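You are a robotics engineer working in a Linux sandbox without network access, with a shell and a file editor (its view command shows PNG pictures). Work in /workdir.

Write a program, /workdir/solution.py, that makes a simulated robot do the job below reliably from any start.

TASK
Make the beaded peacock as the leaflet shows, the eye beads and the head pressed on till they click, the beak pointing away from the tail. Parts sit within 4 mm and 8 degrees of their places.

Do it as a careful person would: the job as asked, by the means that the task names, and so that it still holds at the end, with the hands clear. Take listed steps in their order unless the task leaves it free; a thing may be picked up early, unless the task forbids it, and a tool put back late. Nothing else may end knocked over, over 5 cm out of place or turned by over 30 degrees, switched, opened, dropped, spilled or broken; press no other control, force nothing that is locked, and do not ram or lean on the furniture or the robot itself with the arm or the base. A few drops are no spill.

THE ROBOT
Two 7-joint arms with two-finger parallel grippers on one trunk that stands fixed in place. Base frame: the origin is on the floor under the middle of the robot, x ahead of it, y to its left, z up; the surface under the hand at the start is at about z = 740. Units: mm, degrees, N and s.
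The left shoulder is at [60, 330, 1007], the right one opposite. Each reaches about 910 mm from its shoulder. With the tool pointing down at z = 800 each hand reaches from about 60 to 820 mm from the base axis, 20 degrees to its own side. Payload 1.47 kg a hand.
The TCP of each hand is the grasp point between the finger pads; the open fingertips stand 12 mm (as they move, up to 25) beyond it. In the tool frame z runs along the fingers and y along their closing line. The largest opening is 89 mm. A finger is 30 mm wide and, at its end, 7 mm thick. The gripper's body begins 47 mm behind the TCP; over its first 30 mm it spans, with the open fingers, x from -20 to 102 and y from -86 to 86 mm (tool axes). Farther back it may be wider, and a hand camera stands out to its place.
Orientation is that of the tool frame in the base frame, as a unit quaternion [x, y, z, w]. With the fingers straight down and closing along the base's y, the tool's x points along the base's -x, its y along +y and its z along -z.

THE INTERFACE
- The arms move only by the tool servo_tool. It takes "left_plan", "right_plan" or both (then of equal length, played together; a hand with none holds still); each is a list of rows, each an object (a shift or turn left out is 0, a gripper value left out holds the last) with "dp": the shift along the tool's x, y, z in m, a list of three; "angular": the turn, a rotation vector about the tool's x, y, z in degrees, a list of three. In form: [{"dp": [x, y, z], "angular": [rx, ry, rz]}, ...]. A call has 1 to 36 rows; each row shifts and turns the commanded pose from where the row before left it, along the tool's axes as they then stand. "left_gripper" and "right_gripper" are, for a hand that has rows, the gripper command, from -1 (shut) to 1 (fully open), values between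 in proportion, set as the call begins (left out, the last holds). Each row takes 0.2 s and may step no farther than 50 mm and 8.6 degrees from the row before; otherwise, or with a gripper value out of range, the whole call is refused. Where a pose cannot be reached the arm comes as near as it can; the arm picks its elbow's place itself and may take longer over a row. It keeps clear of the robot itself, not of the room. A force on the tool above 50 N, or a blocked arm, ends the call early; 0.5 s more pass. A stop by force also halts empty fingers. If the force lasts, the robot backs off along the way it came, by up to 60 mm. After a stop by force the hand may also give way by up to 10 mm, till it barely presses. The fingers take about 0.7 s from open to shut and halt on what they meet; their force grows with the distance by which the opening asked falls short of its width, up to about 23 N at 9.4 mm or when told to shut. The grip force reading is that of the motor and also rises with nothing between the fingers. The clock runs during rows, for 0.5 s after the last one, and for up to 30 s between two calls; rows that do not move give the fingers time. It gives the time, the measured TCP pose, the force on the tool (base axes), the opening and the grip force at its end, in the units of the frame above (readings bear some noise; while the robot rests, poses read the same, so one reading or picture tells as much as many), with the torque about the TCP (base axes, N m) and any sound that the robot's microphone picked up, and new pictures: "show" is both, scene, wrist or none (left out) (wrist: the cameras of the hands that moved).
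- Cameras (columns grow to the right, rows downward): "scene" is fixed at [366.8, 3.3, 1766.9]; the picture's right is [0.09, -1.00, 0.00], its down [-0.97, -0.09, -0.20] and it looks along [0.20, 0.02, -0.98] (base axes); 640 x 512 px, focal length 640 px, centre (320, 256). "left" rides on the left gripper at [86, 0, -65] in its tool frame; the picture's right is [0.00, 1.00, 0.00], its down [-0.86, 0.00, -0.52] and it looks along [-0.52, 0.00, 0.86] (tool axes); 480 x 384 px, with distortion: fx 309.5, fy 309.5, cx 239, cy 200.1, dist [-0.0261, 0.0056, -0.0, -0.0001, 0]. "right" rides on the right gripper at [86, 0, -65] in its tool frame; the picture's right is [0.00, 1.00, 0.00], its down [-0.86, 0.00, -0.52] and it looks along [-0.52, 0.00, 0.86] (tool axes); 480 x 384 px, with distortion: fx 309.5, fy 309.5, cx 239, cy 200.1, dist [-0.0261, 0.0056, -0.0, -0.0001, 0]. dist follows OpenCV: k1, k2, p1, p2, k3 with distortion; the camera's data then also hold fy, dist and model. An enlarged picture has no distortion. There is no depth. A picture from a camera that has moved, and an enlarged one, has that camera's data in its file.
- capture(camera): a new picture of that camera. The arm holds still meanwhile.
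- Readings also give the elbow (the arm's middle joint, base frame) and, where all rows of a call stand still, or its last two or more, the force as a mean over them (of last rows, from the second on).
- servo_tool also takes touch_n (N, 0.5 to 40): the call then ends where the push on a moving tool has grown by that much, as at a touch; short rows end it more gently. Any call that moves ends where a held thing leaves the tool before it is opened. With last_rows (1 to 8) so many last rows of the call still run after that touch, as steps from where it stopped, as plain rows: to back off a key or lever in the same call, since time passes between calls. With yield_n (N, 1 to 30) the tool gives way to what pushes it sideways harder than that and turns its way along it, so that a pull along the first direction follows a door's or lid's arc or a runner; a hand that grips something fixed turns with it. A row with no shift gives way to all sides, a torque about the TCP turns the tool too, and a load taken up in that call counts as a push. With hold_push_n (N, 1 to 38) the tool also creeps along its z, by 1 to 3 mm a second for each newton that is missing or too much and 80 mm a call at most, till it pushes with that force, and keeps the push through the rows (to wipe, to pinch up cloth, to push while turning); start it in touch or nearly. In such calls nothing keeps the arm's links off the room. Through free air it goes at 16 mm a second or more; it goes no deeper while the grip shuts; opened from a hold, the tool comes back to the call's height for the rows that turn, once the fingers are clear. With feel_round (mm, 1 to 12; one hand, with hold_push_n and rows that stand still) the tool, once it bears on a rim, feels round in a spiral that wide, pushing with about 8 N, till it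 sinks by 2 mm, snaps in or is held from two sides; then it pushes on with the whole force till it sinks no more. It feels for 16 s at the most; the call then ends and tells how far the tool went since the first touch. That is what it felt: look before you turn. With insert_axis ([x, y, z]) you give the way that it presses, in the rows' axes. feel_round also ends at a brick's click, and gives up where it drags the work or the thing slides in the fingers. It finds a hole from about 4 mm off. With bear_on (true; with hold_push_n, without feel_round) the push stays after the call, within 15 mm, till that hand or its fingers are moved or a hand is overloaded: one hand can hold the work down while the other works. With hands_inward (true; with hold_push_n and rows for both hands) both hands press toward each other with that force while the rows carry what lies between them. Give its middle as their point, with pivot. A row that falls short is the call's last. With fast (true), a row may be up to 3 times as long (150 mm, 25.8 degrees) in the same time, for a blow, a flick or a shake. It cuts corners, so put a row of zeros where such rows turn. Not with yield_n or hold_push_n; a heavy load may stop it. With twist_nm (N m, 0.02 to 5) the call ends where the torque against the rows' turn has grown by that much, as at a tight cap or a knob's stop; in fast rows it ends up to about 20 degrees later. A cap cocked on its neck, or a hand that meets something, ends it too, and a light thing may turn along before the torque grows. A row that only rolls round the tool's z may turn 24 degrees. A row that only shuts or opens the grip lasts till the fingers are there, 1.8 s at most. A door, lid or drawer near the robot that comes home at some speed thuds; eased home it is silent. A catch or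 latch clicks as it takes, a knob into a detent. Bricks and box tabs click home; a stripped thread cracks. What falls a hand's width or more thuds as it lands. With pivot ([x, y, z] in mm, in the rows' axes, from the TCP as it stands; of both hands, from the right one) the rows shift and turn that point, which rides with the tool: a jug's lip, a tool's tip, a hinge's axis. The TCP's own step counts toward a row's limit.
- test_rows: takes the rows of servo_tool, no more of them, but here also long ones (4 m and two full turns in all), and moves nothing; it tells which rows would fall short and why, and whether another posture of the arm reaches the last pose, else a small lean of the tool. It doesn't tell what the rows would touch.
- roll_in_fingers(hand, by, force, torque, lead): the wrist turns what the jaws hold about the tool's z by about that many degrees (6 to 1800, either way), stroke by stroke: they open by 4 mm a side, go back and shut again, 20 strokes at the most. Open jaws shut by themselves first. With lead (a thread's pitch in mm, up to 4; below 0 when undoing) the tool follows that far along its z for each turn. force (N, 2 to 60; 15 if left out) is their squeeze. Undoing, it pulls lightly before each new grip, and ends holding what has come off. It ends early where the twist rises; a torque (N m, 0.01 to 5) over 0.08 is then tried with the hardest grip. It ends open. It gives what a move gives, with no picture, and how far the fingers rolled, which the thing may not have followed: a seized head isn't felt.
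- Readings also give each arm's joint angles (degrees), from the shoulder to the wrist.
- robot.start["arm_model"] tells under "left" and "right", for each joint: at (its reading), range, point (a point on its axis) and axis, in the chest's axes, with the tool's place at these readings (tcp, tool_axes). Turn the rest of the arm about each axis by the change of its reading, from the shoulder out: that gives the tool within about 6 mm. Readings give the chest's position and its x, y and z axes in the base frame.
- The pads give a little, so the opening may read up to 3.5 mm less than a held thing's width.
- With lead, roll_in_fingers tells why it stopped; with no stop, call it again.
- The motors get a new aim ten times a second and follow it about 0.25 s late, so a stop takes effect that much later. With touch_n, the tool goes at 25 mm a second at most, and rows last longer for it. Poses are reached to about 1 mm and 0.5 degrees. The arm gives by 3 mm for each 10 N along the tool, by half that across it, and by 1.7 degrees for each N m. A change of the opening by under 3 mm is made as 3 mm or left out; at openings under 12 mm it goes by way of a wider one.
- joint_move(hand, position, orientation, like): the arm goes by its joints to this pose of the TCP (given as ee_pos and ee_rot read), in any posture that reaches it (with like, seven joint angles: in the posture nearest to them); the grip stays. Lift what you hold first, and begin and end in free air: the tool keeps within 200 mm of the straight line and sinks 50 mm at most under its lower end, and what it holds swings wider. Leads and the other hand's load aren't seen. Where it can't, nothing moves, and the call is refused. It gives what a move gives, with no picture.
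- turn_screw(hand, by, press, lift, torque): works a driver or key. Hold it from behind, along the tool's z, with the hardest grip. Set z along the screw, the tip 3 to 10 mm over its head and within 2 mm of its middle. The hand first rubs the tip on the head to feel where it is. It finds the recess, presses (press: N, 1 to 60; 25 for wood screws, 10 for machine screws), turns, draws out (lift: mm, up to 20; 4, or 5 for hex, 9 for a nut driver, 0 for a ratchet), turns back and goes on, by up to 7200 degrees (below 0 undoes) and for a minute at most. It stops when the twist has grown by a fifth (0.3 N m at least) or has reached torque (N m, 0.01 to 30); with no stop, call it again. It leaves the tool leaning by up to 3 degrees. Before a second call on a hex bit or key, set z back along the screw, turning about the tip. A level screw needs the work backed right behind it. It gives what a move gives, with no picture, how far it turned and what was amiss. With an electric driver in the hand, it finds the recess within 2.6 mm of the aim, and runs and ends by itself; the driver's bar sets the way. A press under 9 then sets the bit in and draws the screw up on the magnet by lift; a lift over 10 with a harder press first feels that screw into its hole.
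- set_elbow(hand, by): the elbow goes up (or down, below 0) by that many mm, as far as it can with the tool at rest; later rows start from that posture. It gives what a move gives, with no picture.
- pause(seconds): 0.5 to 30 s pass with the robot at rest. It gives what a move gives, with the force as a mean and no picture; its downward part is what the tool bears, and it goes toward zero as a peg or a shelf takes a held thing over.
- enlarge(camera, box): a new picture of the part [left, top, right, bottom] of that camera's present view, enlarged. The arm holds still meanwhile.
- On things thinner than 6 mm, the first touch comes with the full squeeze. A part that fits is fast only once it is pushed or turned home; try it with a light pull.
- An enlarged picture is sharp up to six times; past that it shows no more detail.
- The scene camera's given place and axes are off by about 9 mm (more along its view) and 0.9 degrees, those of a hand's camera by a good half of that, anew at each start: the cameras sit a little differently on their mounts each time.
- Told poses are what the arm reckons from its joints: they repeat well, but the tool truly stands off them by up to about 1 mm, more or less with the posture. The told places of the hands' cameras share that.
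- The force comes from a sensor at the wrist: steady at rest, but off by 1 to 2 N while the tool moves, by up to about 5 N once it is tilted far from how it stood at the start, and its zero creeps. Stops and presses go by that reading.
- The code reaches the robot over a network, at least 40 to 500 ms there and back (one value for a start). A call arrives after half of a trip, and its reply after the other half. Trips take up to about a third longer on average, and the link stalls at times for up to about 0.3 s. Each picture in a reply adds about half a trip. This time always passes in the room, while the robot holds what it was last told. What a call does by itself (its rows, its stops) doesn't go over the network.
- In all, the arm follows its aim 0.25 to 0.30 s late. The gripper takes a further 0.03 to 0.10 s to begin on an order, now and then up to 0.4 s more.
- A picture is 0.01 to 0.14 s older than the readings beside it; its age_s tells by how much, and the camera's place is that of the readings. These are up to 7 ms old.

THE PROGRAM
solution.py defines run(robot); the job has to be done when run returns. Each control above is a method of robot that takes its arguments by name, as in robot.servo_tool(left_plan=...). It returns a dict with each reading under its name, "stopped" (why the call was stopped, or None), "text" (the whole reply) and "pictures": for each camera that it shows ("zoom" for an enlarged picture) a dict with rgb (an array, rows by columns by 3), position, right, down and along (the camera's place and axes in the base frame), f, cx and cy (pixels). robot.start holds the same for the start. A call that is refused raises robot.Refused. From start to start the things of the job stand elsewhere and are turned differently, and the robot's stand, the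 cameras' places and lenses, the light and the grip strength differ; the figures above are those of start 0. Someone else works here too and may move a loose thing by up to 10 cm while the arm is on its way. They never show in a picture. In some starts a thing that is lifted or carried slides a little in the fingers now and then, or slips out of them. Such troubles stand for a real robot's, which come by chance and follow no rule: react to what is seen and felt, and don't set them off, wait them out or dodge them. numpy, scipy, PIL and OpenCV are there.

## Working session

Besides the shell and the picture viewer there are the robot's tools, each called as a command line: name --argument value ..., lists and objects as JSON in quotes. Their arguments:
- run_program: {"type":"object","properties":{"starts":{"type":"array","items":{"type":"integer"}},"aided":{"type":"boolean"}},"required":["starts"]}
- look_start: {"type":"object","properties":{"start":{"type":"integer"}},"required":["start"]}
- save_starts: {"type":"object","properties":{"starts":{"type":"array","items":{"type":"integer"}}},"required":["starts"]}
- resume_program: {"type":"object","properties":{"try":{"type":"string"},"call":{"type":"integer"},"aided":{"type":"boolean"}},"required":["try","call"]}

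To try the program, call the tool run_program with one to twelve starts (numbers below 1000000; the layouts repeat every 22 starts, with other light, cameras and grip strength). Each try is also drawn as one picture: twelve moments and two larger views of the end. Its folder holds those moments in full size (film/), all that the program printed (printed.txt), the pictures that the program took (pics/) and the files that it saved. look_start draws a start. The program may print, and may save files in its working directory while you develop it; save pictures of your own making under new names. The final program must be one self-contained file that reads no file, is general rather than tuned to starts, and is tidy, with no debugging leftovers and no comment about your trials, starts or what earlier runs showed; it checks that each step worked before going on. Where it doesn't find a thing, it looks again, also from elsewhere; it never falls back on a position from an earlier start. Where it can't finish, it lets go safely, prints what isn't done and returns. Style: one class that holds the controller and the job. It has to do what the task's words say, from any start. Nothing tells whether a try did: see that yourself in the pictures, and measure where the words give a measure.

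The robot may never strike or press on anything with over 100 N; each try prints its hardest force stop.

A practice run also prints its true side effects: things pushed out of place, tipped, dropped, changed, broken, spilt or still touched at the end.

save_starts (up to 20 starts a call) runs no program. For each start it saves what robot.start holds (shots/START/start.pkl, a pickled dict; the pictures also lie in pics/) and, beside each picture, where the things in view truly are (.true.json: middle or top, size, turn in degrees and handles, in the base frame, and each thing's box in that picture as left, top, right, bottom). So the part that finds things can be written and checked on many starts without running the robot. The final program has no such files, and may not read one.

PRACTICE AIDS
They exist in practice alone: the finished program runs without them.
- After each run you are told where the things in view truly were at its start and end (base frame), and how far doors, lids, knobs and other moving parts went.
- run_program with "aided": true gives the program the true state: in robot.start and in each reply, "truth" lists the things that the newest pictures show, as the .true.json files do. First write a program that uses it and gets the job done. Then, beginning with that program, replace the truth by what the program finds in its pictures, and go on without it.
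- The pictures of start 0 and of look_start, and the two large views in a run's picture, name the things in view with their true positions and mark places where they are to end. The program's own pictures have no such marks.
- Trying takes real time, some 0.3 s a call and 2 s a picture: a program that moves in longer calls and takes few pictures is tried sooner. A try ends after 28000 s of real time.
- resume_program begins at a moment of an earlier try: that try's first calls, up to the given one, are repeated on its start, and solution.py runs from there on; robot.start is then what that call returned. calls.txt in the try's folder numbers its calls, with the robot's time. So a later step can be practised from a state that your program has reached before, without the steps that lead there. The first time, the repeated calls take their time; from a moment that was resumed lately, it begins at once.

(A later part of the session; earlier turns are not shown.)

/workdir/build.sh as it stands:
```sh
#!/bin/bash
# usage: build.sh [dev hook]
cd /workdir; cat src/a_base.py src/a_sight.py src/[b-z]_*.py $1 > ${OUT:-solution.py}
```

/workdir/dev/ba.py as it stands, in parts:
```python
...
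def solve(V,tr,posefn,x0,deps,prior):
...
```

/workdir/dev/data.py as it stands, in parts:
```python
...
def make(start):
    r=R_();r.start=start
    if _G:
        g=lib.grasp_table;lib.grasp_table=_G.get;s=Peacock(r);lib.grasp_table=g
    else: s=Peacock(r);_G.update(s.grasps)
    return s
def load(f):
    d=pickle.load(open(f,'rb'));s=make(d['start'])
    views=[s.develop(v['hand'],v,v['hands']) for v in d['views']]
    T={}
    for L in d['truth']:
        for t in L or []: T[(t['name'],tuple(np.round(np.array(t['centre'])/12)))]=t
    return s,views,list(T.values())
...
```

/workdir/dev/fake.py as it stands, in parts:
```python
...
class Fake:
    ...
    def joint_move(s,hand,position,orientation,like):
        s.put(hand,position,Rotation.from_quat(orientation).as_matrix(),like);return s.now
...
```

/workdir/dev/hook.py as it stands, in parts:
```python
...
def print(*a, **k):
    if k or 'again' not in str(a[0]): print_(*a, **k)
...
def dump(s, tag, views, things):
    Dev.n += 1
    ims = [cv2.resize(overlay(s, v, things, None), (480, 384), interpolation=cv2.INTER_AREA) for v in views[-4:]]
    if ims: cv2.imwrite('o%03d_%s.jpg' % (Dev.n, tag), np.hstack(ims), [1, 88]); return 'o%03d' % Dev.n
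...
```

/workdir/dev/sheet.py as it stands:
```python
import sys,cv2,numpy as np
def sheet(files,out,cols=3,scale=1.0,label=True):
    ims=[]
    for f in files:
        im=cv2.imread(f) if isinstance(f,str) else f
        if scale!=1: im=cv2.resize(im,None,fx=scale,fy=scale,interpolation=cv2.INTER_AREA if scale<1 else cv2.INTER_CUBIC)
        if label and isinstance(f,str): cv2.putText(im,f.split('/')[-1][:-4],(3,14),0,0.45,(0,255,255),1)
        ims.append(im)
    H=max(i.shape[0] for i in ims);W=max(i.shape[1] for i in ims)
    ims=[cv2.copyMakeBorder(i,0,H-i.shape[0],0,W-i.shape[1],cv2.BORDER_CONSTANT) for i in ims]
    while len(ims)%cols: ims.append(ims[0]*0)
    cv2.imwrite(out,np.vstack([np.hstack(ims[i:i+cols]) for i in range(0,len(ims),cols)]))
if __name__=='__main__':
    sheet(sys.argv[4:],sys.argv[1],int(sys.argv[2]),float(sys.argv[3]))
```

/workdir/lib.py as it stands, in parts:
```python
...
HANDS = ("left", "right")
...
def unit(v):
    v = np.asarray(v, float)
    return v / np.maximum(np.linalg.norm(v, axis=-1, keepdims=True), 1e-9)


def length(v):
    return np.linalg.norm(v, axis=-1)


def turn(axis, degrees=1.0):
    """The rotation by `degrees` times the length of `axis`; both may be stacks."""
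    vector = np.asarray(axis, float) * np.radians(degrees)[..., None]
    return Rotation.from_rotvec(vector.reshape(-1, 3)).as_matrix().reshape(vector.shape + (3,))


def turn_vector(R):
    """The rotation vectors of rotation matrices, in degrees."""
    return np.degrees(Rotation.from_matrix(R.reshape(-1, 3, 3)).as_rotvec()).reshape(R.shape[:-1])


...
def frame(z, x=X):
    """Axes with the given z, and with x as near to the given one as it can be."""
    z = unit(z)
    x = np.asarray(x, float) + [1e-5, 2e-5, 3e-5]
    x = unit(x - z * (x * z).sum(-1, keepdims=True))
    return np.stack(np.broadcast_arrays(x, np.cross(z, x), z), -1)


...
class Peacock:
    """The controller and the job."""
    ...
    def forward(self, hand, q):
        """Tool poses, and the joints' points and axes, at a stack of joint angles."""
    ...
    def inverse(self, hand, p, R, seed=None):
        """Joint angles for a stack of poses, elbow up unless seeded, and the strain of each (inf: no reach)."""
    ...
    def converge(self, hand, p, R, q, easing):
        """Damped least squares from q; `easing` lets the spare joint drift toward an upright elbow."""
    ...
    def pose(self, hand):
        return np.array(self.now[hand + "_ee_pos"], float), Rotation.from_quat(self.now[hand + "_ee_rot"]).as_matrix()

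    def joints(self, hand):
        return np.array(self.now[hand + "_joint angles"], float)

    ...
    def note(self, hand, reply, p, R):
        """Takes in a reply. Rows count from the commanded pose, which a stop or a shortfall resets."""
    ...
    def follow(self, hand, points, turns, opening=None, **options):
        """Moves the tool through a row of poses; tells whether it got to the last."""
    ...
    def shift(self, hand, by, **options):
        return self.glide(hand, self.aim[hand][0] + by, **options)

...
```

```bash
cd /workdir && cat > /tmp/h2.py <<'E'

import pickle
np.set_printoptions(precision=1, suppress=True, linewidth=200)
def run(robot):
    class Fake: start = pickle.load(open('/workdir/shots/0/start.pkl', 'rb'))
    s = Peacock(Fake); s.robot, s.now = robot, robot.start; s.aim = {h: s.pose(h) for h in HANDS}
    h = 'right'; rng = np.random.default_rng(1); out = []
    s.shift(h, 200 * Z)
    def target():
        while True:
            p = rng.uniform([480, -330, 1030], [760, 100, 1100])
            z = unit(rng.normal(size=3) + [0.3, 0.3, -0.5])
            if z[2] > 0.05: continue
            R = frame(z, rng.normal(size=3)); q, st = s.inverse(h, p[None], R[None])
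            if st[0] < 1.5:
                path = s.forward(h, np.linspace(s.joints(h), q[0], 20))[0]
                if path[:, 2].min() > 960 and path[:, 0].min() > 380 and path[:, 1].min() > -420 and path[:, 1].max() < 200: return q[0]
    for k in range(110):
        q = target(); start = s.joints(h); mode = 'joint' if k < 70 or k % 4 == 3 else 'rows'
        stages = np.linspace(start, q, int(abs(q - start).max() / 70) + 2)
        for last, stage in zip(stages, stages[1:]):
            a, t = s.joints(h), s.now['t']
            if mode == 'joint':
                p, R = s.forward(h, stage[None])[:2]
                try:
                    r = robot.joint_move(hand=h, position=p[0].tolist(), like=stage.tolist(), orientation=Rotation.from_matrix(R[0]).as_quat().tolist())
                    ok = s.note(h, r, p[0], R[0])
                except robot.Refused as e: ok = str(e)
            else:
                p, R = s.forward(h, np.linspace(last, stage, 25)[1:])[:2]
                ok = s.follow(h, p, R)
            out.append((k, mode, a, stage, s.joints(h), ok, s.now['stopped'], s.now['t'] - t))
    pickle.dump(out, open('moves.pkl', 'wb'))
E
./build.sh /tmp/h2.py
```

```text
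(no output)
```

resume_program --try "033_start131" --call 620

```text
start 131: the program ran to its end; ended at 1749 s after 263 calls; force stops 0; side effects: none; picture: runs/037_start131/film.png
truly, at the start (base frame, mm): peacock plinth middle [637.0, 141.0, 785.0], turned -21.0 degrees; quill middle [751.0, 469.0, 799.0], turned 86.0 degrees; large navy silk bead middle [582.0, 497.0, 757.0], turned -66.0 degrees; quill middle [747.0, 427.0, 799.0], turned 86.0 degrees; large teal silk bead middle [581.0, 424.0, 757.0], turned 136.0 degrees; quill middle [744.0, 385.0, 799.0], turned 86.0 degrees; large navy silk bead middle [652.0, 361.0, 766.0], turned 86.0 degrees; quill middle [741.0, 343.0, 799.0], turned 86.0 degrees; large teal silk bead middle [582.0, 294.0, 757.0], turned 17.0 degrees; quill middle [738.0, 301.0, 799.0], turned 86.0 degrees; large navy silk bead middle [697.0, 341.0, 766.0], turned 14.0 degrees; lapis body bead middle [646.0, -260.0, 761.0], turned 32.0 degrees; eye bead middle [695.0, -185.0, 762.0], turned 164.0 degrees; eye bead middle [805.0, -74.0, 753.0], turned 34.0 degrees; eye bead middle [578.0, -132.0, 753.0], turned 123.0 degrees; eye bead middle [805.0, -145.0, 753.0], turned 32.0 degrees
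truly, at the end (base frame, mm): peacock plinth middle [637.0, 141.0, 785.0], turned -21.0 degrees; quill middle [646.0, 165.0, 846.0], turned 52.0 degrees; large navy silk bead middle [589.0, 190.0, 839.0], turned -118.0 degrees; quill middle [671.0, 156.0, 841.0], turned 55.0 degrees; large teal silk bead middle [679.0, 153.0, 858.0], turned 103.0 degrees; quill middle [621.0, 175.0, 841.0], turned -125.0 degrees; large navy silk bead middle [705.0, 144.0, 839.0], turned 163.0 degrees; quill middle [691.0, 149.0, 826.0], turned 59.0 degrees; large teal silk bead middle [613.0, 177.0, 858.0], turned 4.0 degrees; quill middle [602.0, 184.0, 826.0], turned -102.0 degrees; large navy silk bead middle [645.0, 165.0, 865.0], turned -3.0 degrees; lapis body bead middle [646.0, -260.0, 761.0], turned 32.0 degrees; eye bead middle [563.0, 201.0, 866.0], turned -94.0 degrees; eye bead middle [451.0, -33.0, 754.0], turned -53.0 degrees; eye bead middle [731.0, 135.0, 866.0], turned 160.0 degrees; eye bead middle [694.0, 148.0, 895.0], turned 175.0 degrees
```

```bash
cd /workdir && ./build.sh && cat > /tmp/b.py <<'E'
import pickle,sys,numpy as np
np.set_printoptions(precision=0,suppress=True,linewidth=200)
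o=pickle.load(open(sys.argv[1],'rb'))
for m in sorted(set(x[1] for x in o)):
    x=[r for r in o if r[1]==m]; d=np.array([abs(r[4]-r[3]).max() for r in x])
    print(m,len(x),'dev pct',np.percentile(d,[25,50,75,90,97,100]),'fail',sum(r[5] is not True and r[5]!=True for r in x),'time',np.mean([r[7] for r in x]).round(1))
    for r,e in zip(x,d):
        if e>float(sys.argv[2]) or r[5]!=True: print(' ',r[0],r[2],r[3],r[4]-r[3],r[5],r[6] and r[6][:50],round(r[7],1))
E
python3 /tmp/b.py runs/037_start131/moves.pkl 14 | head -90
```

```text
joint 190 dev pct [  1.   2.   3.   6.  11. 131.] fail 2 time 2.0
  41 [ 12.   4.   0. 122.  77.  37.  33.] [ 45.   2.   1. 123.  89. -25.  19.] [-15.   0.  15.   0.  -1.  -0.   1.] True None 2.0
  58 [ -4.   4.  -2. 126.   2.   2.  -3.] [-10.  18.   2. 130. -22. -57.  34.] [-44.  28.  68.  -6.  25.  24. -59.] False stopped (right hand): the arm was blocked (forearm 3.1
  83 [  10.   -4.    5.  141.   28.  -10. -142.] [  13.    5.   -1.  157.   -0.  -75. -137.] [ -83.   37.   99.  -24. -130.  131.   90.] False stopped (right hand): the arm was blocked (forearm 3.9
rows 72 dev pct [  6.  12.  32.  64. 190. 263.] fail 4 time 5.6
  70 [24. 16. -9. 90. 20. 58. 16.] [ 11.  22.  -4.  77. -26.  60.  54.] [ 16.   2. -22.   0.  11.  -2.  -6.] True None 5.4
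  72 [ 14.  33.  16.  92. -45. -15. -48.] [ 20.  18.   8. 104.  21.  17. -55.] [-28.   4.  30.   1. -27.  -1.  19.] True None 5.4
  72 [ -8.  22.  38. 104.  -6.  16. -36.] [ 26.   3.   1. 115.  86.  49. -62.] [-78.  27.  93.   3. -29. -26.  11.] True None 5.5
  73 [-52.  30.  94. 118.  58.  23. -51.] [-11.  20.  48. 107.  29.  43. -98.] [-15.   9.  19.   1. -18.  -3.  12.] True None 5.4
  73 [-26.  29.  67. 108.  11.  40. -86.] [  29.   10.    2.   96.   -0.   63. -145.] [-54.  10.  64.  -1. -21.   3.  14.] True None 5.4
  74 [ 30.  38.  26.  73. -55. 100.  -7.] [ 68.  45. -11.  63. -64. 112.  53.] [-12.   0.  23.  -0. -13.   8.   2.] True None 5.6
  76 [ 26.  -4.   1. 121. -29.  36. 142.] [ -4.  -7.   4. 130. -18.  12.  80.] [ 20.  -0. -20.  -0.  -8.   1.   6.] True None 5.5
  77 [ 16.  -8. -16. 130. -26.  12.  86.] [ 28.  18.  -0. 100.  34. -21.  35.] [ 14.   0. -20.   2. -17.   1.  21.] True None 5.4
  77 [ 42.  18. -20. 102.  17. -20.  56.] [ 39.  43.  15.  70.  95. -55. -16.] [  60.   30. -103.   32.  -32.   74.   92.] True None 5.4
  78 [ 99.  73. -88. 102.  63.  19.  76.] [ 62.  57. -63.  98.   3.  -8.  43.] [  0.   2.   4.  -3.  35.   1. -33.] True None 7.2
  78 [ 63.  59. -58.  95.  38.  -8.  10.] [ 25.  41. -37.  94. -57. -36.  11.] [-21.  -7.  32.   6.  12.  10. -28.] True None 5.6
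  80 [ 13.   7.  18. 104.  11.  45.  12.] [ 34.  12.   6. 111.  36.  16. -50.] [-23.   1.  24.   1. -13.  -2.   9.] True None 5.5
  81 [ 12.  13.  29. 112.  23.  14. -41.] [ 44.  27.  -3.  70. -33.  71. -66.] [-11.   0.  16.  -1.  -8.   3.   3.] True None 5.5
  82 [ 33.  28.  13.  69. -40.  75. -63.] [  28.    7.    4.   98.    1.   63. -100.] [-15.   0.  16.   0.  -3.  -0.   2.] True None 5.5
  82 [ 13.   7.  20.  98.  -1.  63. -98.] [  23.  -14.   -5.  127.   43.   51. -136.] [-16.   0.  15.  -1.   4.   3.  -2.] True None 6.2
  84 [ -70.   42.   97.  133. -130.   56.  -47.] [-51.  42.  80. 113. -62.  25. -32.] [-17.  -1.  15.  17. -59.  26. -12.] False stopped in row 5 (right hand): the arm was blocked 26.4
  84 [ -68.   41.   95.  130. -121.   52.  -45.] [-31.  41.  63.  93.   6.  -5. -17.] [ -37.   -0.   32.   37. -127.   57.  -27.] False stopped in row 5 (right hand): the arm was blocked 0.0
  84 [ -68.   41.   95.  130. -121.   52.  -45.] [-11.  41.  46.  73.  74. -36.  -2.] [ -56.    0.   49.   57. -195.   88.  -43.] False stopped in row 5 (right hand): the arm was blocked 0.0
  84 [ -68.   41.   95.  130. -121.   52.  -45.] [  8.  40.  29.  54. 142. -67.  13.] [ -76.    1.   66.   77. -263.  119.  -58.] False stopped in row 5 (right hand): the arm was blocked 0.0
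  85 [-45.  65.  91. 108. -87.  37. -64.] [-21.  62.  70.  88. -30.  -4. -88.] [ -3.  20.  19.  -8. -56.  18.  33.] True None 5.6
  86 [-24.  82.  89.  80. -86.  14. -55.] [-10.  62.  65.  85. -21.  -0. -39.] [ -4.  19.  19.  -7. -58.  15.  35.] True None 6.1
  86 [-14.  81.  84.  78. -78.  15.  -3.] [  4.  42.  41.  90.  45. -15. -23.] [ -26.   23.   30.   -7. -156.   35.  123.] True None 5.5
  86 [ -21.   64.   71.   84. -112.   20.  100.] [ 19.  21.  17.  95. 110. -30.  -7.] [ -71.   28.   75.   19. -218.   81.  180.] True None 5.4
  90 [ 23.  38.   8.  77. -50.  42.  44.] [ 25.  36.  -2.  93. -26.  -9.  16.] [ -5.   1.   3.  -6. -33.   3.  31.] True None 5.6
  90 [ 20.  37.   2.  88. -59.  -6.  47.] [ 20.  35.  -0. 109. -10. -56.  -7.] [ 35.  11. -49.  -1.  -1.  -4.  33.] True None 5.6
  101 [ 10.  11. -11.  93.  28.  69.  65.] [ -2.   6.   0. 105.  34.  61. 123.] [ 13.   0. -14.  -0.   2.   1.  -1.] True None 5.5
  106 [  5.  10.   0. 123.  37.   1.   7.] [ 21.  22.  -7. 118.  40. -31. -67.] [ 26.   4. -35.   4. -22.   5.  30.] True None 6.2
  106 [ 47.  26. -41. 122.  18. -26. -37.] [  29.   35.   -6.  114.   37.  -64. -136.] [ 46.  26. -64.   8.  -9.  22.  53.] True None 5.4
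  108 [ 45.  14.  -6. 123.  57. -31.  95.] [31. 24.  2. 98. 47.  4. 35.] [-14.   0.  14.   3. -26.  -4.  20.] True None 5.4
  108 [ 17.  24.  17. 101.  21.   0.  55.] [ 23.  34.   5.  73.  35.  38. -23.] [-23.   5.  34.   2. -32.  -5.  17.] True None 6.3
  108 [-0. 39. 39. 75.  3. 33. -6.] [ 14.  44.   7.  49.  24.  73. -80.] [-18.   6.  41.   2. -33.  -3.  12.] True None 5.5
  109 [ 4. 43. 31. 60. 11. 61. 32.] [17. 36.  5. 64. 36. 58. 77.] [-11.   1.  18.   1. -13.  -4.   5.] True None 5.4
```

```bash
cd /workdir && cat > /tmp/c.py <<'E'
import pickle,sys,numpy as np
np.set_printoptions(precision=0,suppress=True,linewidth=200)
o=pickle.load(open(sys.argv[1],'rb'))
x=sorted([r for r in o if r[1]=='joint' and (r[3][5]<-15 or abs(r[4]-r[3]).max()>7)],key=lambda r:r[3][5])
for r in x: print(r[0],r[2],r[3],int(abs(r[4]-r[3]).max()),r[6] or '')
print(set(r[6] for r in o))
E
python3 /tmp/c.py runs/037_start131/moves.pkl
```

```text
83 [  10.   -4.    5.  141.   28.  -10. -142.] [  13.    5.   -1.  157.   -0.  -75. -137.] 131 stopped (right hand): the arm was blocked (forearm on something outside); the commanded pose is now the measured one
29 [ 39.   8.   1. 127.  33. -23. -42.] [ 39.  -2.   2. 152.  73. -69.   7.] 1 
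107 [ 52.  18. -16. 140.  59. -61.  92.] [ 45.   4.   1. 146.  70. -67. 150.] 3 
19 [ -1.  26.  -1.  96. -64. -28.  57.] [ -7.  38.  -8.  88. -82. -62. 127.] 0 
107 [ 57.  31. -32. 134.  49. -56.  32.] [ 52.  18. -17. 140.  60. -61.  91.] 0 
59 [-28.  40.  28. 104. -41. -48. -72.] [  -5.   36.  -10.   83.  -86.  -60. -119.] 0 
95 [ -2.  12.   4. 120. -19. -24.  12.] [ -3.   7.  -0. 135. -60. -58.  70.] 4 
58 [ -4.   4.  -2. 126.   2.   2.  -3.] [-10.  18.   2. 130. -22. -57.  34.] 68 stopped (right hand): the arm was blocked (forearm on something outside); the commanded pose is now the measured one
107 [ 67.  46. -51. 128.  39. -49. -26.] [ 60.  32. -35. 134.  49. -55.  33.] 2 
107 [ 75.  61. -70. 122.  28. -42. -83.] [ 67.  46. -52. 128.  38. -49. -25.] 0 
59 [-54.  46.  70. 124.   3. -34. -25.] [-30.  41.  30. 104. -41. -47. -72.] 1 
64 [ 12. -10.  -3. 151.   5. -45.  52.] [-10. -12.  -5. 158. -35. -46. 103.] 1 
64 [ 32.  -7.   0. 143.  44. -44.   2.] [ 11.  -9.  -2. 151.   4. -45.  52.] 0 
64 [ 54.  -5.   2. 136.  84. -42. -49.] [ 33.  -7.  -0. 143.  44. -43.   2.] 0 
63 [ 23. -13.   0. 142.  99.   6. -31.] [ 57.  -5.  -0. 136.  84. -42. -49.] 2 
87 [  6.  50.  40.  77.  18. -11. 140.] [ 35.  50.  14.  59.  81. -42. 124.] 1 
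61 [  29.   -2.    3.  124. -100.   12.   11.] [ 19.  12.  -4. 111. -94. -41.  -8.] 1 
56 [ 17.  -7.   0. 139.   0.  -6. -59.] [ 14.  -1.   0. 151.   1. -39.   2.] 2 
8 [  8.   6.  -4. 117.  13.  21. 121.] [ -2.  -1.  -1. 146. -17. -38. 110.] 6 
37 [ 23.  23.  -3.  96. -44. -14.  37.] [ 22.  28.  -6.  91. -88. -33. 107.] 1 
20 [ -6.  38.  -8.  88. -82. -62. 128.] [  3.  25.  -6.  99. -29. -31.  79.] 1 
19 [ 11.  15.  -4. 102. -47.   4. -10.] [  2.  26.  -6.  95. -66. -29.  60.] 4 
41 [ 12.   4.   0. 122.  77.  37.  33.] [ 45.   2.   1. 123.  89. -25.  19.] 15 
30 [ 38.  -2.   3. 152.  73. -68.   6.] [ 33.   3.   2. 130.  85. -24.  17.] 1 
60 [  -6.   36.  -10.   82.  -86.  -60. -119.] [ 13.  17.  -5. 103. -93. -24. -54.] 2 
95 [  2.  16.   6. 105.  20.  10. -44.] [ -0.  12.   2. 120. -19. -24.  12.] 1 
29 [ 39.  18.   1. 101.  -3.  23. -94.] [ 39.   8.   1. 127.  35. -23. -44.] 2 
62 [ 18.  12.  -3. 110. -95. -40.  -7.] [ 11.   4.  -2. 120. -42. -17.  -9.] 5 
71 [ 21.  28.  -5.  86. -24.  21.  -6.] [ 13.  33.  18.  95. -34. -15. -59.] 11 
62 [ 17.   4.  -8. 119. -44. -17.  -7.] [  5.  -4.  -2. 129.  11.   7. -11.] 8 
45 [ 19.  -1.  -5. 119.  50.  66.  10.] [ -1.  -1.  -0. 123. 101.  53. -17.] 12 
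66 [ 19.   3.   9. 113. -14.  64. 111.] [ 51.   6.  -2. 110. -77.  60. 116.] 8 
66 [  7.  -0.  -1. 116.  50.  67. 106.] [ 29.   3.  -2. 113. -14.  64. 111.] 10 
45 [ 26.  -1.   2. 116.  -2.  79.  37.] [ 11.  -1.   3. 120.  50.  66.  10.] 8 
34 [ 21.   8.  -4. 101.  -6.  67.   6.] [ 10.   1.  -1. 106.  15.  72.  63.] 7 
79 [  0.  13.  -0.  93. -66.   8.  26.] [ 21.   2.  -0.  96. -10.  75.  72.] 9 
39 [ 16.  -9.  -2. 116.  11.  78. -26.] [ 43.   1.  -0. 102. -31.  85. -60.] 13 
40 [ 29.   1.  14. 102. -31.  85. -60.] [  3.   3.   7. 111.  17.  92.  -6.] 9 
44 [ 26.  -4.  -2. 114. -14.  76.  58.] [ 44.  -1.   0. 113. -53.  93.  65.] 9 
{None, 'stopped (right hand): the arm was blocked (forearm on something outside); the commanded pose is now the measured one', 'stopped in row 5 (right hand): the arm was blocked (forearm on something outside); the commanded pose is now the measured one'}
```

```bash
cd /workdir && cat > /tmp/e.py <<'E'
import sys;sys.path[:0]=['/workdir','/workdir/dev']
from data import *
np.set_printoptions(precision=0,suppress=True,linewidth=200)
s=make(pickle.load(open('shots/0/start.pkl','rb')));h='right'
o=[r[2:5] for r in pickle.load(open('runs/037_start131/moves.pkl','rb')) if r[1]=='joint']
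A=np.array
o+=[(A([35.2, 34.4, -2.0, 108.5, -16.2, -11.2, 30.0]),A([25.7,49.7,0.4,98.8,-37.2,-63.7,19.6]),A([-23.8, 93.5, 87.4, 113.6, -5.6, -31.1, -86.8])),
    (A([36.5,9.5,-3,108.6,-14,-11.2,28]),A([25.7,24.7,0.4,98.8,-37.2,-40,19.6]),A([25.7,24.7,0.4,98.8,-37.2,-40,19.6])+[22.4,3.4,-30.7,-2.7,-2.2,-5.6,15.4])]
def sv(q):
    at,_,pts,ax=s.forward(h,q); J=np.concatenate([np.cross(ax,at[:,None]-pts)/500,ax],2); return np.linalg.svd(J,compute_uv=False)[:,-1]
rows=[]
for a,b,g in o:
    path=np.linspace(a,b,21); p=s.forward(h,path)[0]
    rows.append((sv(b[None])[0],sv(path).min(),sv(g[None])[0],abs(g-b).max(),p[:,2].min()-min(p[0,2],p[-1,2]),a,b,length(s.forward(h,g[None])[2][0,3]-s.forward(h,b[None])[2][0,3])))
for r in sorted(rows,key=lambda r:r[0])[:26]: print('%.3f %.3f %.3f dev %3.0f sink %3.0f'%r[:5],r[5],r[6],int(r[7]))
print()
for r in sorted(rows,key=lambda r:-r[7])[:8]: print('%.3f %.3f %.3f dev %3.0f sink %3.0f'%r[:5],r[5],r[6],int(r[7]))
E
python3 /tmp/e.py
```

```text
0.024 0.024 0.022 dev   4 sink  -5 [   7.  -14.    9.  126.   47.   54. -138.] [  10.   -4.    4.  142.   23.  -11. -138.] 0
0.040 0.040 0.040 dev   6 sink   0 [ 18.  12.  -3. 110. -95. -40.  -7.] [ 11.   4.  -2. 120. -42. -17.  -9.] 1
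0.051 0.051 0.051 dev   6 sink   0 [  23.  -13.   -6.  128.  -12.   28. -110.] [ 19.  -7.  -3. 139.  -6.  -6. -54.] 2
0.057 0.057 0.054 dev   4 sink   0 [ -2.  -5.   9. 124.   7.  30.  67.] [-17.  -9.  22. 136. -14.  -7.  31.] 1
0.062 0.062 0.065 dev   2 sink   0 [  -6.   36.  -10.   82.  -86.  -60. -119.] [ 13.  17.  -5. 103. -93. -24. -54.] 2
0.063 0.017 0.064 dev   2 sink  -4 [  4.  -1.  -7. 146. -17. -38. 110.] [  6.  -3.  -3. 131. -20.  -0. 104.] 0
0.064 0.064 0.075 dev   7 sink   0 [ 22.  19.   1.  97. -15.   4. -19.] [ 23.  23.  -3.  94. -51. -14.  44.] 2
0.069 0.069 0.070 dev   2 sink   0 [ 38.  -2.   3. 152.  73. -68.   6.] [ 33.   3.   2. 130.  85. -24.  17.] 1
0.070 0.003 0.072 dev  15 sink   0 [ 12.   4.   0. 122.  77.  37.  33.] [ 45.   2.   1. 123.  89. -25.  19.] 2
0.074 0.074 0.077 dev   2 sink -12 [ -2. -10.  -2. 121.  24.  60. -39.] [ -6.   4.  -0. 126.   1.   1.  -3.] 0
0.078 0.076 0.081 dev   2 sink   0 [  6.  50.  40.  77.  18. -11. 140.] [ 35.  50.  14.  59.  81. -42. 124.] 2
0.080 0.080 0.081 dev   3 sink   0 [  6.   4.   4. 112.  22.  35.  98.] [ 14.  14.   4. 114.   9.  -9.  74.] 0
0.084 0.057 0.085 dev   2 sink   0 [ 39.  18.   1. 101.  -3.  23. -94.] [ 39.   8.   1. 127.  35. -23. -44.] 2
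0.088 0.088 0.090 dev   2 sink   0 [ -7. -20.  -3. 148. 116.  54. -14.] [ 25. -12.  -1. 142. 100.   6. -32.] 2
0.088 0.052 0.086 dev   5 sink   0 [ 11.  15.  -4. 102. -47.   4. -10.] [  2.  26.  -6.  95. -66. -29.  60.] 6
0.090 0.088 0.082 dev   3 sink   0 [ 22.   8. -10. 113.  42.  16.  86.] [ 49.  29. -22.  96.  49. -14. 124.] 2
0.093 0.084 0.092 dev   2 sink   0 [  1.  24.  -4.  99. -29. -30.  78.] [ 12.  11.  -3. 110.  24.   1.  31.] 1
0.095 0.039 0.094 dev   1 sink   0 [ 21.  27.  -4.  92. -88. -32. 107.] [ 10.  12.  -4. 104. -41.   2.  74.] 0
0.095 0.065 0.093 dev   2 sink   0 [ 23.  23.  -3.  96. -44. -14.  37.] [ 22.  28.  -6.  91. -88. -33. 107.] 3
0.099 0.002 0.101 dev   3 sink   0 [ 30.   2.  16. 124.  88. -25.  20.] [ 30.  -3.  11. 123.  45.   6. -33.] 0
0.104 0.077 0.105 dev   2 sink   0 [  2.  16.   6. 105.  20.  10. -44.] [ -0.  12.   2. 120. -19. -24.  12.] 1
0.107 0.010 0.105 dev   9 sink   0 [ 17.   4.  -8. 119. -44. -17.  -7.] [  5.  -4.  -2. 129.  11.   7. -11.] 3
0.109 0.109 0.110 dev   2 sink   0 [ 22.   4.  -4. 108. -33.  38. -76.] [ 11.  15.  -4. 102. -50.   5.  -8.] 0
0.114 0.081 0.113 dev   2 sink   0 [ 14.  14.   4. 114.   6.  -9.  77.] [ 17.  13.   4. 111.  19.   4.  22.] 1
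0.116 0.009 0.116 dev   1 sink   0 [ -21.   24.    0.   89. -123.  -60.  -19.] [ -0.  13.  -0.  93. -66.   8.  27.] 0
0.121 0.113 0.120 dev   1 sink   0 [ 55.  46. -49. 108. -11. -60.  26.] [ 44.  17. -23. 116. -27.   3.  23.] 0

0.259 0.173 0.330 dev 106 sink   0 [ 35.  34.  -2. 108. -16. -11.  30.] [ 26.  50.   0.  99. -37. -64.  20.] 255
0.268 0.022 0.263 dev 131 sink   0 [  10.   -4.    5.  141.   28.  -10. -142.] [  13.    5.   -1.  157.   -0.  -75. -137.] 194
0.266 0.042 0.295 dev  68 sink   0 [ -4.   4.  -2. 126.   2.   2.  -3.] [-10.  18.   2. 130. -22. -57.  34.] 150
0.175 0.053 0.183 dev  31 sink   0 [ 36.  10.  -3. 109. -14. -11.  28.] [ 26.  25.   0.  99. -37. -40.  20.] 43
0.255 0.255 0.259 dev   4 sink -11 [ -52.   49.   92.  114. -108.   52.  173.] [-23.  49.  66.  95. -45.  21. 157.] 11
0.232 0.232 0.235 dev   3 sink  -0 [ 67.  46. -51. 128.  39. -49. -26.] [ 60.  32. -35. 134.  49. -55.  33.] 7
0.088 0.052 0.086 dev   5 sink   0 [ 11.  15.  -4. 102. -47.   4. -10.] [  2.  26.  -6.  95. -66. -29.  60.] 6
0.313 0.297 0.312 dev   2 sink   0 [ 12. -18.   8. 131.   8.  32.  82.] [  8. -33.   7. 149.  12.  25. 140.] 5
```

```bash
cd /workdir && cat > /tmp/h3.py <<'E'

import pickle
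np.set_printoptions(precision=0, suppress=True, linewidth=200)
def run(robot):
    class Fake: start = pickle.load(open('/workdir/shots/0/start.pkl', 'rb'))
    s = Peacock(Fake); s.robot, s.now = robot, robot.start; s.aim = {h: s.pose(h) for h in HANDS}
    h = 'right'; out = []; f = open('log.txt', 'w')
    s.shift(h, 200 * Z)
    def go(q):
        q = np.array(q, float); p, R = s.forward(h, q[None])[:2]; t = s.now['t']
        try:
            r = robot.joint_move(hand=h, position=p[0].tolist(), like=q.tolist(), orientation=Rotation.from_matrix(R[0]).as_quat().tolist())
            s.note(h, r, p[0], R[0])
        except robot.Refused as e: return 'R'
        return '%d%s' % (abs(s.joints(h) - q).max(), '!' if r['stopped'] else '')
    def home(q):
        for _ in range(3):
            if abs(s.joints(h) - q).max() < 6: return ''
            for st in np.linspace(s.joints(h), q, int(abs(q - s.joints(h)).max() / 50) + 2)[1:]: go(st)
        return '?'
    base = np.array([45, 15, 0, 95, -14, -5, 20.])
    for j5 in (-70, -37, -15, 0, 37):
        row = []
        for j6 in (-30, -45, -64):
            e = home(base); q = base.copy(); q[4:6] = j5, j6; row.append(e + go(q))
        print('direct', j5, row, file=f, flush=True)
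    for j5 in (-37, -15, 0):
        home(base); row = []
        for j6 in np.arange(-10, -75, -8):
            q = base.copy(); q[4:6] = j5, j6; row.append(go(q))
        print('small steps', j5, row, file=f, flush=True)
    for j7 in (-160, -90, -30, 90, 160):
        b = base.copy(); b[6] = j7; e = home(b); b[4:6] = -15, -64
        print('j7', j7, e + go(b), file=f, flush=True)
    for j6 in (30, 0, -20, -35):
        b = base.copy(); b[5] = j6; e = home(b); b[4:6] = -15, -64
        print('from j6', j6, e + go(b), file=f, flush=True)
E
./build.sh /tmp/h3.py
```

```text
(no output)
```

resume_program --try "033_start131" --call 620

```text
start 131: the program ran to its end; ended at 1114 s after 100 calls; force stops 0; side effects: none; picture: runs/038_start131/film.png
truly, at the start (base frame, mm): peacock plinth middle [637.0, 141.0, 785.0], turned -21.0 degrees; quill middle [751.0, 469.0, 799.0], turned 86.0 degrees; large navy silk bead middle [582.0, 497.0, 757.0], turned -66.0 degrees; quill middle [747.0, 427.0, 799.0], turned 86.0 degrees; large teal silk bead middle [581.0, 424.0, 757.0], turned 136.0 degrees; quill middle [744.0, 385.0, 799.0], turned 86.0 degrees; large navy silk bead middle [652.0, 361.0, 766.0], turned 86.0 degrees; quill middle [741.0, 343.0, 799.0], turned 86.0 degrees; large teal silk bead middle [582.0, 294.0, 757.0], turned 17.0 degrees; quill middle [738.0, 301.0, 799.0], turned 86.0 degrees; large navy silk bead middle [697.0, 341.0, 766.0], turned 14.0 degrees; lapis body bead middle [646.0, -260.0, 761.0], turned 32.0 degrees; eye bead middle [695.0, -185.0, 762.0], turned 164.0 degrees; eye bead middle [805.0, -74.0, 753.0], turned 34.0 degrees; eye bead middle [578.0, -132.0, 753.0], turned 123.0 degrees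; eye bead middle [805.0, -145.0, 753.0], turned 32.0 degrees
truly, at the end (base frame, mm): peacock plinth middle [637.0, 141.0, 785.0], turned -21.0 degrees; quill middle [646.0, 165.0, 846.0], turned 52.0 degrees; large navy silk bead middle [589.0, 190.0, 839.0], turned -118.0 degrees; large teal silk bead middle [679.0, 153.0, 858.0], turned 103.0 degrees; quill middle [602.0, 184.0, 826.0], turned -102.0 degrees; large navy silk bead middle [645.0, 165.0, 865.0], turned -3.0 degrees; lapis body bead middle [646.0, -260.0, 761.0], turned 32.0 degrees; eye bead middle [563.0, 201.0, 866.0], turned -94.0 degrees; eye bead middle [451.0, -33.0, 754.0], turned -53.0 degrees; eye bead middle [731.0, 135.0, 866.0], turned 160.0 degrees; eye bead middle [694.0, 148.0, 895.0], turned 175.0 degrees; eye bead middle [598.0, 183.0, 895.0], turned -72.0 degrees; peacock head middle [574.0, -62.0, 749.0], turned 140.0 degrees; quill board middle [692.0, 389.0, 753.0], turned -94.0 degrees; polishing cloth middle [630.0, 700.0, 758.0], its own corners [[682.0, 776.0, 741.0], [630.0, 783.0, 748.0], [607.0, 606.0, 741.0], [712.0, 687.0, 753.0]], 29% lying open
```

```bash
cd /workdir && ./build.sh && cat runs/038_start131/log.txt
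```

```text
direct -70 ['0', '2', '2']
direct -37 ['2', '2', '2']
direct -15 ['2', '0', '3']
direct 0 ['1', '1', '5']
direct 37 ['0', '1', '0']
small steps -37 ['11', '9', '0', '1', '1', '2', '3', '3', '4']
small steps -15 ['2', '1', '2', '2', '3', '3', '3', '4', '4']
small steps 0 ['1', '1', '1', '1', '1', '1', '1', '0', '0']
j7 -160 2
j7 -90 1
j7 -30 1
j7 90 5
j7 160 1
from j6 30 2
from j6 0 0
from j6 -20 3
from j6 -35 4
```

```bash
cd /workdir && cat > /tmp/h4.py <<'E'

import pickle
np.set_printoptions(precision=0, suppress=True, linewidth=200)
def run(robot):
    class Fake: start = pickle.load(open('/workdir/shots/0/start.pkl', 'rb'))
    s = Peacock(Fake); s.robot, s.now = robot, robot.start; s.aim = {h: s.pose(h) for h in HANDS}
    h = 'right'; f = open('log.txt', 'w'); rng = np.random.default_rng(0)
    s.shift(h, 200 * Z)
    def go(q):
        q = np.array(q, float); p, R = s.forward(h, q[None])[:2]; t = s.now['t']
        try:
            r = robot.joint_move(hand=h, position=p[0].tolist(), like=q.tolist(), orientation=Rotation.from_matrix(R[0]).as_quat().tolist())
            s.note(h, r, p[0], R[0])
        except robot.Refused as e: return 'R'
        return '%d%s' % (abs(s.joints(h) - q).max(), '!' if r['stopped'] else '')
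    def home(q):
        for _ in range(3):
            if abs(s.joints(h) - q).max() < 4: return ''
            for st in np.linspace(s.joints(h), q, int(abs(q - s.joints(h)).max() / 40) + 2)[1:]: go(st)
        return '?'
    A = np.array
    cases = [(A([35.2, 34.4, -2.0, 108.5, -16.2, -11.2, 30.0]), A([25.7, 49.7, 0.4, 98.8, -37.2, -63.7, 19.6])),
             (A([36.5, 9.5, -3, 108.6, -14, -11.2, 28]), A([25.7, 24.7, 0.4, 98.8, -37.2, -40, 19.6])),
             (A([-4., 4, -2, 126, 2, 2, -3]), A([-10., 18, 2, 130, -22, -57, 34])),
             (A([10., -4, 5, 141, 28, -10, -142]), A([13., 5, -1, 157, 0, -75, -137]))]
    for a, b in cases:
        d = A([15 - a[0], 0, 0, 0, 0, 0, 0]); a, b = a + d, b + d
        for n in (1, 2, 3):
            row = []
            for k in range(4 if n == 1 else 2):
                e = home(a); q = b + (k > 0) * rng.normal(0, 2, 7)
                row.append(e + '/'.join(go(st) for st in np.linspace(s.joints(h), q, n + 1)[1:]))
            print(b, n, row, file=f, flush=True)
E
./build.sh /tmp/h4.py
```

```text
(no output)
```

resume_program --try "033_start131" --call 620

```text
start 131: the program ran to its end; ended at 1239 s after 180 calls; force stops 1, the hardest at 58 N; side effects: pressed on wallx- with the arm or base; picture: runs/039_start131/film.png
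truly, at the start (base frame, mm): peacock plinth middle [637.0, 141.0, 785.0], turned -21.0 degrees; quill middle [751.0, 469.0, 799.0], turned 86.0 degrees; large navy silk bead middle [582.0, 497.0, 757.0], turned -66.0 degrees; quill middle [747.0, 427.0, 799.0], turned 86.0 degrees; large teal silk bead middle [581.0, 424.0, 757.0], turned 136.0 degrees; quill middle [744.0, 385.0, 799.0], turned 86.0 degrees; large navy silk bead middle [652.0, 361.0, 766.0], turned 86.0 degrees; quill middle [741.0, 343.0, 799.0], turned 86.0 degrees; large teal silk bead middle [582.0, 294.0, 757.0], turned 17.0 degrees; quill middle [738.0, 301.0, 799.0], turned 86.0 degrees; large navy silk bead middle [697.0, 341.0, 766.0], turned 14.0 degrees; lapis body bead middle [646.0, -260.0, 761.0], turned 32.0 degrees; eye bead middle [695.0, -185.0, 762.0], turned 164.0 degrees; eye bead middle [805.0, -74.0, 753.0], turned 34.0 degrees; eye bead middle [578.0, -132.0, 753.0], turned 123.0 degrees; eye bead middle [805.0, -145.0, 753.0], turned 32.0 degrees
truly, at the end (base frame, mm): peacock plinth middle [637.0, 141.0, 785.0], turned -21.0 degrees; quill middle [646.0, 165.0, 846.0], turned 52.0 degrees; large navy silk bead middle [589.0, 190.0, 839.0], turned -118.0 degrees; large teal silk bead middle [679.0, 153.0, 858.0], turned 103.0 degrees; quill middle [602.0, 184.0, 826.0], turned -102.0 degrees; large navy silk bead middle [645.0, 165.0, 865.0], turned -3.0 degrees; lapis body bead middle [659.0, -313.0, 759.0], turned 12.0 degrees; eye bead middle [563.0, 201.0, 866.0], turned -94.0 degrees; eye bead middle [451.0, -33.0, 754.0], turned -53.0 degrees; eye bead middle [731.0, 135.0, 866.0], turned 160.0 degrees; eye bead middle [694.0, 148.0, 895.0], turned 175.0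 degrees; eye bead middle [598.0, 183.0, 895.0], turned -72.0 degrees; peacock head middle [582.0, -87.0, 751.0], turned -96.0 degrees; quill board middle [692.0, 389.0, 753.0], turned -94.0 degrees; eye bead board middle [703.0, -174.0, 748.0], turned -94.0 degrees; polishing cloth middle [630.0, 700.0, 758.0], its own corners [[682.0, 776.0, 741.0], [630.0, 783.0, 748.0], [607.0, 606.0, 741.0], [712.0, 687.0, 753.0]], 29% lying open
```

```bash
cd /workdir && ./build.sh && cat runs/039_start131/log.txt
```

```text
[  5.  50.   0.  99. -37. -64.  20.] 1 ['?150', '?128!', '?98!', '?122']
[  5.  50.   0.  99. -37. -64.  20.] 2 ['?0/1', '2/1']
[  5.  50.   0.  99. -37. -64.  20.] 3 ['1/0/0', '1/3/0']
[  4.  25.   0.  99. -37. -40.  20.] 1 ['80', '0', '178', '?26']
[  4.  25.   0.  99. -37. -40.  20.] 2 ['?1/0', '2/2']
[  4.  25.   0.  99. -37. -40.  20.] 3 ['2/3/3', '0/0/1']
[  9.  18.   2. 130. -22. -57.  34.] 1 ['86', '85', '83', '96']
[  9.  18.   2. 130. -22. -57.  34.] 2 ['0/1', '1/4']
[  9.  18.   2. 130. -22. -57.  34.] 3 ['?3/0/0', '?3/1/0']
[  18.    5.   -1.  157.    0.  -75. -137.] 1 ['119!', '?150!', '?135!', '?171!']
[  18.    5.   -1.  157.    0.  -75. -137.] 2 ['?3/6', '?2/6']
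[  18.    5.   -1.  157.    0.  -75. -137.] 3 ['0/2/4', '1/1/1']
```

```bash
cd /workdir && cat >> /tmp/e.py <<'E'
print('----')
a=np.array([r[0] for r in o]);b=np.array([r[1] for r in o]);g=np.array([r[2] for r in o]);dev=abs(g-b).max(1);bad=dev>25
pa,Ra=s.forward(h,a)[:2];pb,Rb=s.forward(h,b)[:2]
print('bad: dist',length(pa-pb)[bad],'ang',length(turn_vector(Ra@Rb.transpose(0,2,1)))[bad]);print('dist pct',np.percentile(length(pa-pb),[5,10,25,50,75]))
def emu(scale,lam,pull,clamp,n=60):
    q=a.copy()
    for _ in range(n):
        at,ax,pts,axes=s.forward(h,q)
        e=np.c_[(pb-at)/scale,np.radians(turn_vector(Rb@ax.transpose(0,2,1)))]
        J=np.concatenate([np.cross(axes,at[:,None]-pts)/scale,axes],2)
        d=np.radians(b-q)*pull
        c=d+(J@np.linalg.solve(J.transpose(0,2,1)@J+lam*np.eye(6),(e-(d[:,None]@J)[:,0])[...,None]))[...,0]
        q=q+np.degrees(c/np.maximum(1,abs(c).max(1,keepdims=True)/clamp))
    return q
for scale in (200,1000):
  for lam in (1e-4,2e-3):
    for pull in (0,0.1):
      for clamp in (0.2,):
        q=emu(scale,lam,pull,clamp);d=abs(q-b).max(1)
        print(scale,lam,pull,clamp,'bad',d[bad],'good pct',np.percentile(d[~bad],[50,90,97,100]),'vs got',np.percentile(abs(q-g).max(1),[50,90]))
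# Cartesian straight-line tracking
q=a.copy();sw=turn_vector(Ra.transpose(0,2,1)@Rb);worst=np.zeros(len(a))
for t in np.linspace(0,1,21)[1:]:
    q,st=s.converge(h,pa+t*(pb-pa),Ra@turn(t*sw),q,0)
d=abs(q-b).max(1);print('line bad',d[bad],q[bad],'good',np.percentile(d[~bad],[50,90,97,100]))
mid=s.forward(h,(a+b)/2)[0];bow=length(mid-(pa+pb)/2);print('bow',bow[bad],(bow/length(pa-pb))[bad]*100,np.percentile((bow/length(pa-pb))[~bad]*100,[50,90,97,100]))
k=np.argsort(length(pa-pb))[:24]
for i in k:print(int(length(pa-pb)[i]),int(length(sw[i])),int(dev[i]),int(d[i]),a[i],b[i])
E
python3 /tmp/e.py | sed -n '/----/,$p'
```

```text
----
bad: dist [86. 93. 99. 27.] ang [45. 45. 51. 34.]
dist pct [ 26.  31.  55.  93. 141.]
200 0.0001 0 0.2 bad [93. 17.  0.  7.] good pct [  8.  34.  71. 182.] vs got [ 6. 33.]
200 0.0001 0.1 0.2 bad [1. 0. 0. 0.] good pct [  0.   0.   0. 181.] vs got [2. 7.]
200 0.002 0 0.2 bad [80. 11.  0.  4.] good pct [  8.  27.  56. 182.] vs got [ 5. 27.]
200 0.002 0.1 0.2 bad [0. 0. 0. 0.] good pct [  0.   0.   0. 179.] vs got [2. 7.]
1000 0.0001 0 0.2 bad [93. 16.  0.  6.] good pct [  8.  30.  66. 182.] vs got [ 5. 31.]
1000 0.0001 0.1 0.2 bad [1. 0. 0. 0.] good pct [  0.   0.   0. 180.] vs got [2. 7.]
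1000 0.002 0 0.2 bad [50.  6.  0.  2.] good pct [ 7. 25. 42. 65.] vs got [ 5. 26.]
1000 0.002 0.1 0.2 bad [0. 0. 0. 0.] good pct [0. 0. 0. 1.] vs got [2. 6.]
line bad [94.  8.  0.  1.] [[ -69.   71.   95.  132.   15.  -53.  -58.]
 [  21.    6.   -9.  157.   -1.  -75. -136.]
 [  26.   50.    0.   99.  -37.  -64.   20.]
 [  25.   25.    2.   99.  -37.  -40.   19.]] good [  8.  31.  84. 182.]
bow [28. 34. 27. 12.] [33. 36. 27. 46.] [12. 28. 47. 90.]
13 64 0 3 [  30.   28.   -4.   77.  -47.   50. -122.] [ 28.  28.  -4.  75. -33.  52. -69.]
15 95 4 9 [ 21.   6.   8. 104.  34.  48. -75.] [  35.   15.    2.   86.   -8.   64. -133.]
16 59 4 66 [ 11.  15.  -4. 102. -47.   4. -10.] [  2.  26.  -6.  95. -66. -29.  60.]
18 63 1 5 [ 29.  28.  -4.  75. -33.  52. -69.] [ 27.  28.  -3.  73. -19.  54. -17.]
18 84 2 2 [ 22. -12.  -0. 119. -19.  64. -74.] [ 12. -10.   0. 117.   4.  61. -12.]
22 29 3 2 [ 29.   6.   7. 104.   2.  43. -21.] [ 24.  10.   7. 101.  25.  43. -68.]
24 100 1 0 [ 31.   4.   1. 113.  48.  19. -24.] [ 34.   1.   1. 117.  -3.  18. -74.]
24 44 1 4 [ 44.  36. -10.  72. -57.  56.  -4.] [ 43.  33.  -8.  73. -52.  60. -51.]
24 62 1 6 [ 28.  28.  -4.  72. -19.  55. -17.] [25. 28. -2. 70. -6. 57. 36.]
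25 68 0 8 [  8. -28.   7. 144.   9.  26.  76.] [ 13. -23.   3. 138.   2.  26.  14.]
25 68 0 8 [ 12. -23.   4. 138.   2.  26.  14.] [ 16. -18.   1. 133.  -5.  27. -49.]
25 68 3 7 [ 17. -18.   0. 133.  -5.  27. -49.] [  20.  -13.   -2.  128.  -11.   27. -111.]
26 67 1 10 [  6. -33.   9. 149.  14.  26. 139.] [  9. -28.   6. 144.   8.  26.  76.]
27 34 30 1 [ 36.  10.  -3. 109. -14. -11.  28.] [ 26.  25.   0.  99. -37. -40.  20.]
27 44 1 5 [ 42.  33.  -7.  73. -52.  60. -50.] [ 42.  31.  -5.  75. -46.  64. -98.]
28 56 0 4 [  5.  27.   7.  81.  44.  84. -79.] [ 18.  19.   3.  83.  15.  79. -17.]
30 100 4 3 [ 32.   1.   2. 117.  -3.  18. -74.] [  37.   -2.    0.  120.  -53.   17. -125.]
30 100 0 0 [ 29.   8.   1. 109.  97.  20.  28.] [ 32.   4.   1. 113.  47.  19. -23.]
30 61 0 6 [26. 28. -4. 70. -4. 57. 36.] [23. 28. -1. 68.  8. 59. 89.]
30 45 1 6 [ 41.  31.  -4.  75. -47.  65. -98.] [  41.   29.   -3.   76.  -40.   68. -145.]
34 44 4 5 [  8.  -6.   2. 115. -24.  38.  99.] [  4.   3.   4. 106.  -3.  46.  39.]
34 61 1 6 [ 24.   7.   6. 107.  16.  40. -54.] [ 38.  13.   1. 100. -21.  46. -76.]
34 60 1 1 [  8.  15.  -3. 103. -39.  47.   4.] [-4. 17.  2. 97.  9. 56. 13.]
34 64 2 2 [-18.  21.   5. 100.  75.  88. 106.] [-15.  25.   7.  95.  75.  88.  44.]
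```

```bash
cd /workdir && cat > /tmp/h5.py <<'E'

import pickle
def run(robot):
    class Fake: start = pickle.load(open('/workdir/shots/0/start.pkl', 'rb'))
    s = Peacock(Fake); s.robot, s.now = robot, robot.start; s.aim = {h: s.pose(h) for h in HANDS}
    h = 'right'; rng = np.random.default_rng(5); out = []
    s.shift(h, 150 * Z)
    def target(level):
        while True:
            p = rng.uniform([480, -300, 930], [760, -20, 1060])
            z = unit(rng.normal(size=3) + [0.8, 0.3, 0]) if level else unit(rng.normal(size=3) * 0.7 + [0.4, 0.1, -0.7])
            if z[2] > 0.1 or level and z[2] < -0.4: continue
            R = frame(z, rng.normal(size=3) + [0, 0, 1.2]); q, st = s.inverse(h, p[None], R[None])
            if st[0] < 2.5 and (abs(q[0] - s.joints(h)).max() < 130 or rng.random() < 0.02):
                path = s.forward(h, np.linspace(s.joints(h), q[0], 20))[0]
                if path[:, 2].min() > 880 and path[:, 1].min() > -420 and path[:, 1].max() < 60 or rng.random() < 0.01: return q[0]
    def go(k, mode, stage):
        a, t = s.joints(h), s.now['t']; p, R = s.forward(h, stage[None])[:2]
        try:
            r = robot.joint_move(hand=h, position=p[0].tolist(), like=stage.tolist(), orientation=Rotation.from_matrix(R[0]).as_quat().tolist())
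            ok = s.note(h, r, p[0], R[0])
        except robot.Refused as e: ok = str(e)
        out.append((k, mode, a, stage, s.joints(h), ok, s.now['stopped'], s.now['t'] - t))
        return abs(s.joints(h) - stage).max() < 25
    for k in range(520):
        q = target(k % 2); start = s.joints(h); lim = rng.choice([70, 70, 35, 24, 17])
        stages = np.linspace(start, q, int((abs(q - start) / [70, 70, 70, 70, 70, lim, 70]).max()) + 2)
        for stage in stages[1:]:
            if not go(k, 'lim%d' % lim, stage):
                home = s.arms[h].home.q + [-25, 10, 0, 0, 0, 0, 0]
                for _ in range(3):
                    if all(go(k, 'back', st) for st in np.linspace(s.joints(h), home, int(abs(home - s.joints(h)).max() / 25) + 2)[1:]): break
                break
        if k % 20 == 0: pickle.dump(out, open('moves.pkl', 'wb'))
    pickle.dump(out, open('moves.pkl', 'wb'))
E
./build.sh /tmp/h5.py
```

```text
(no output)
```

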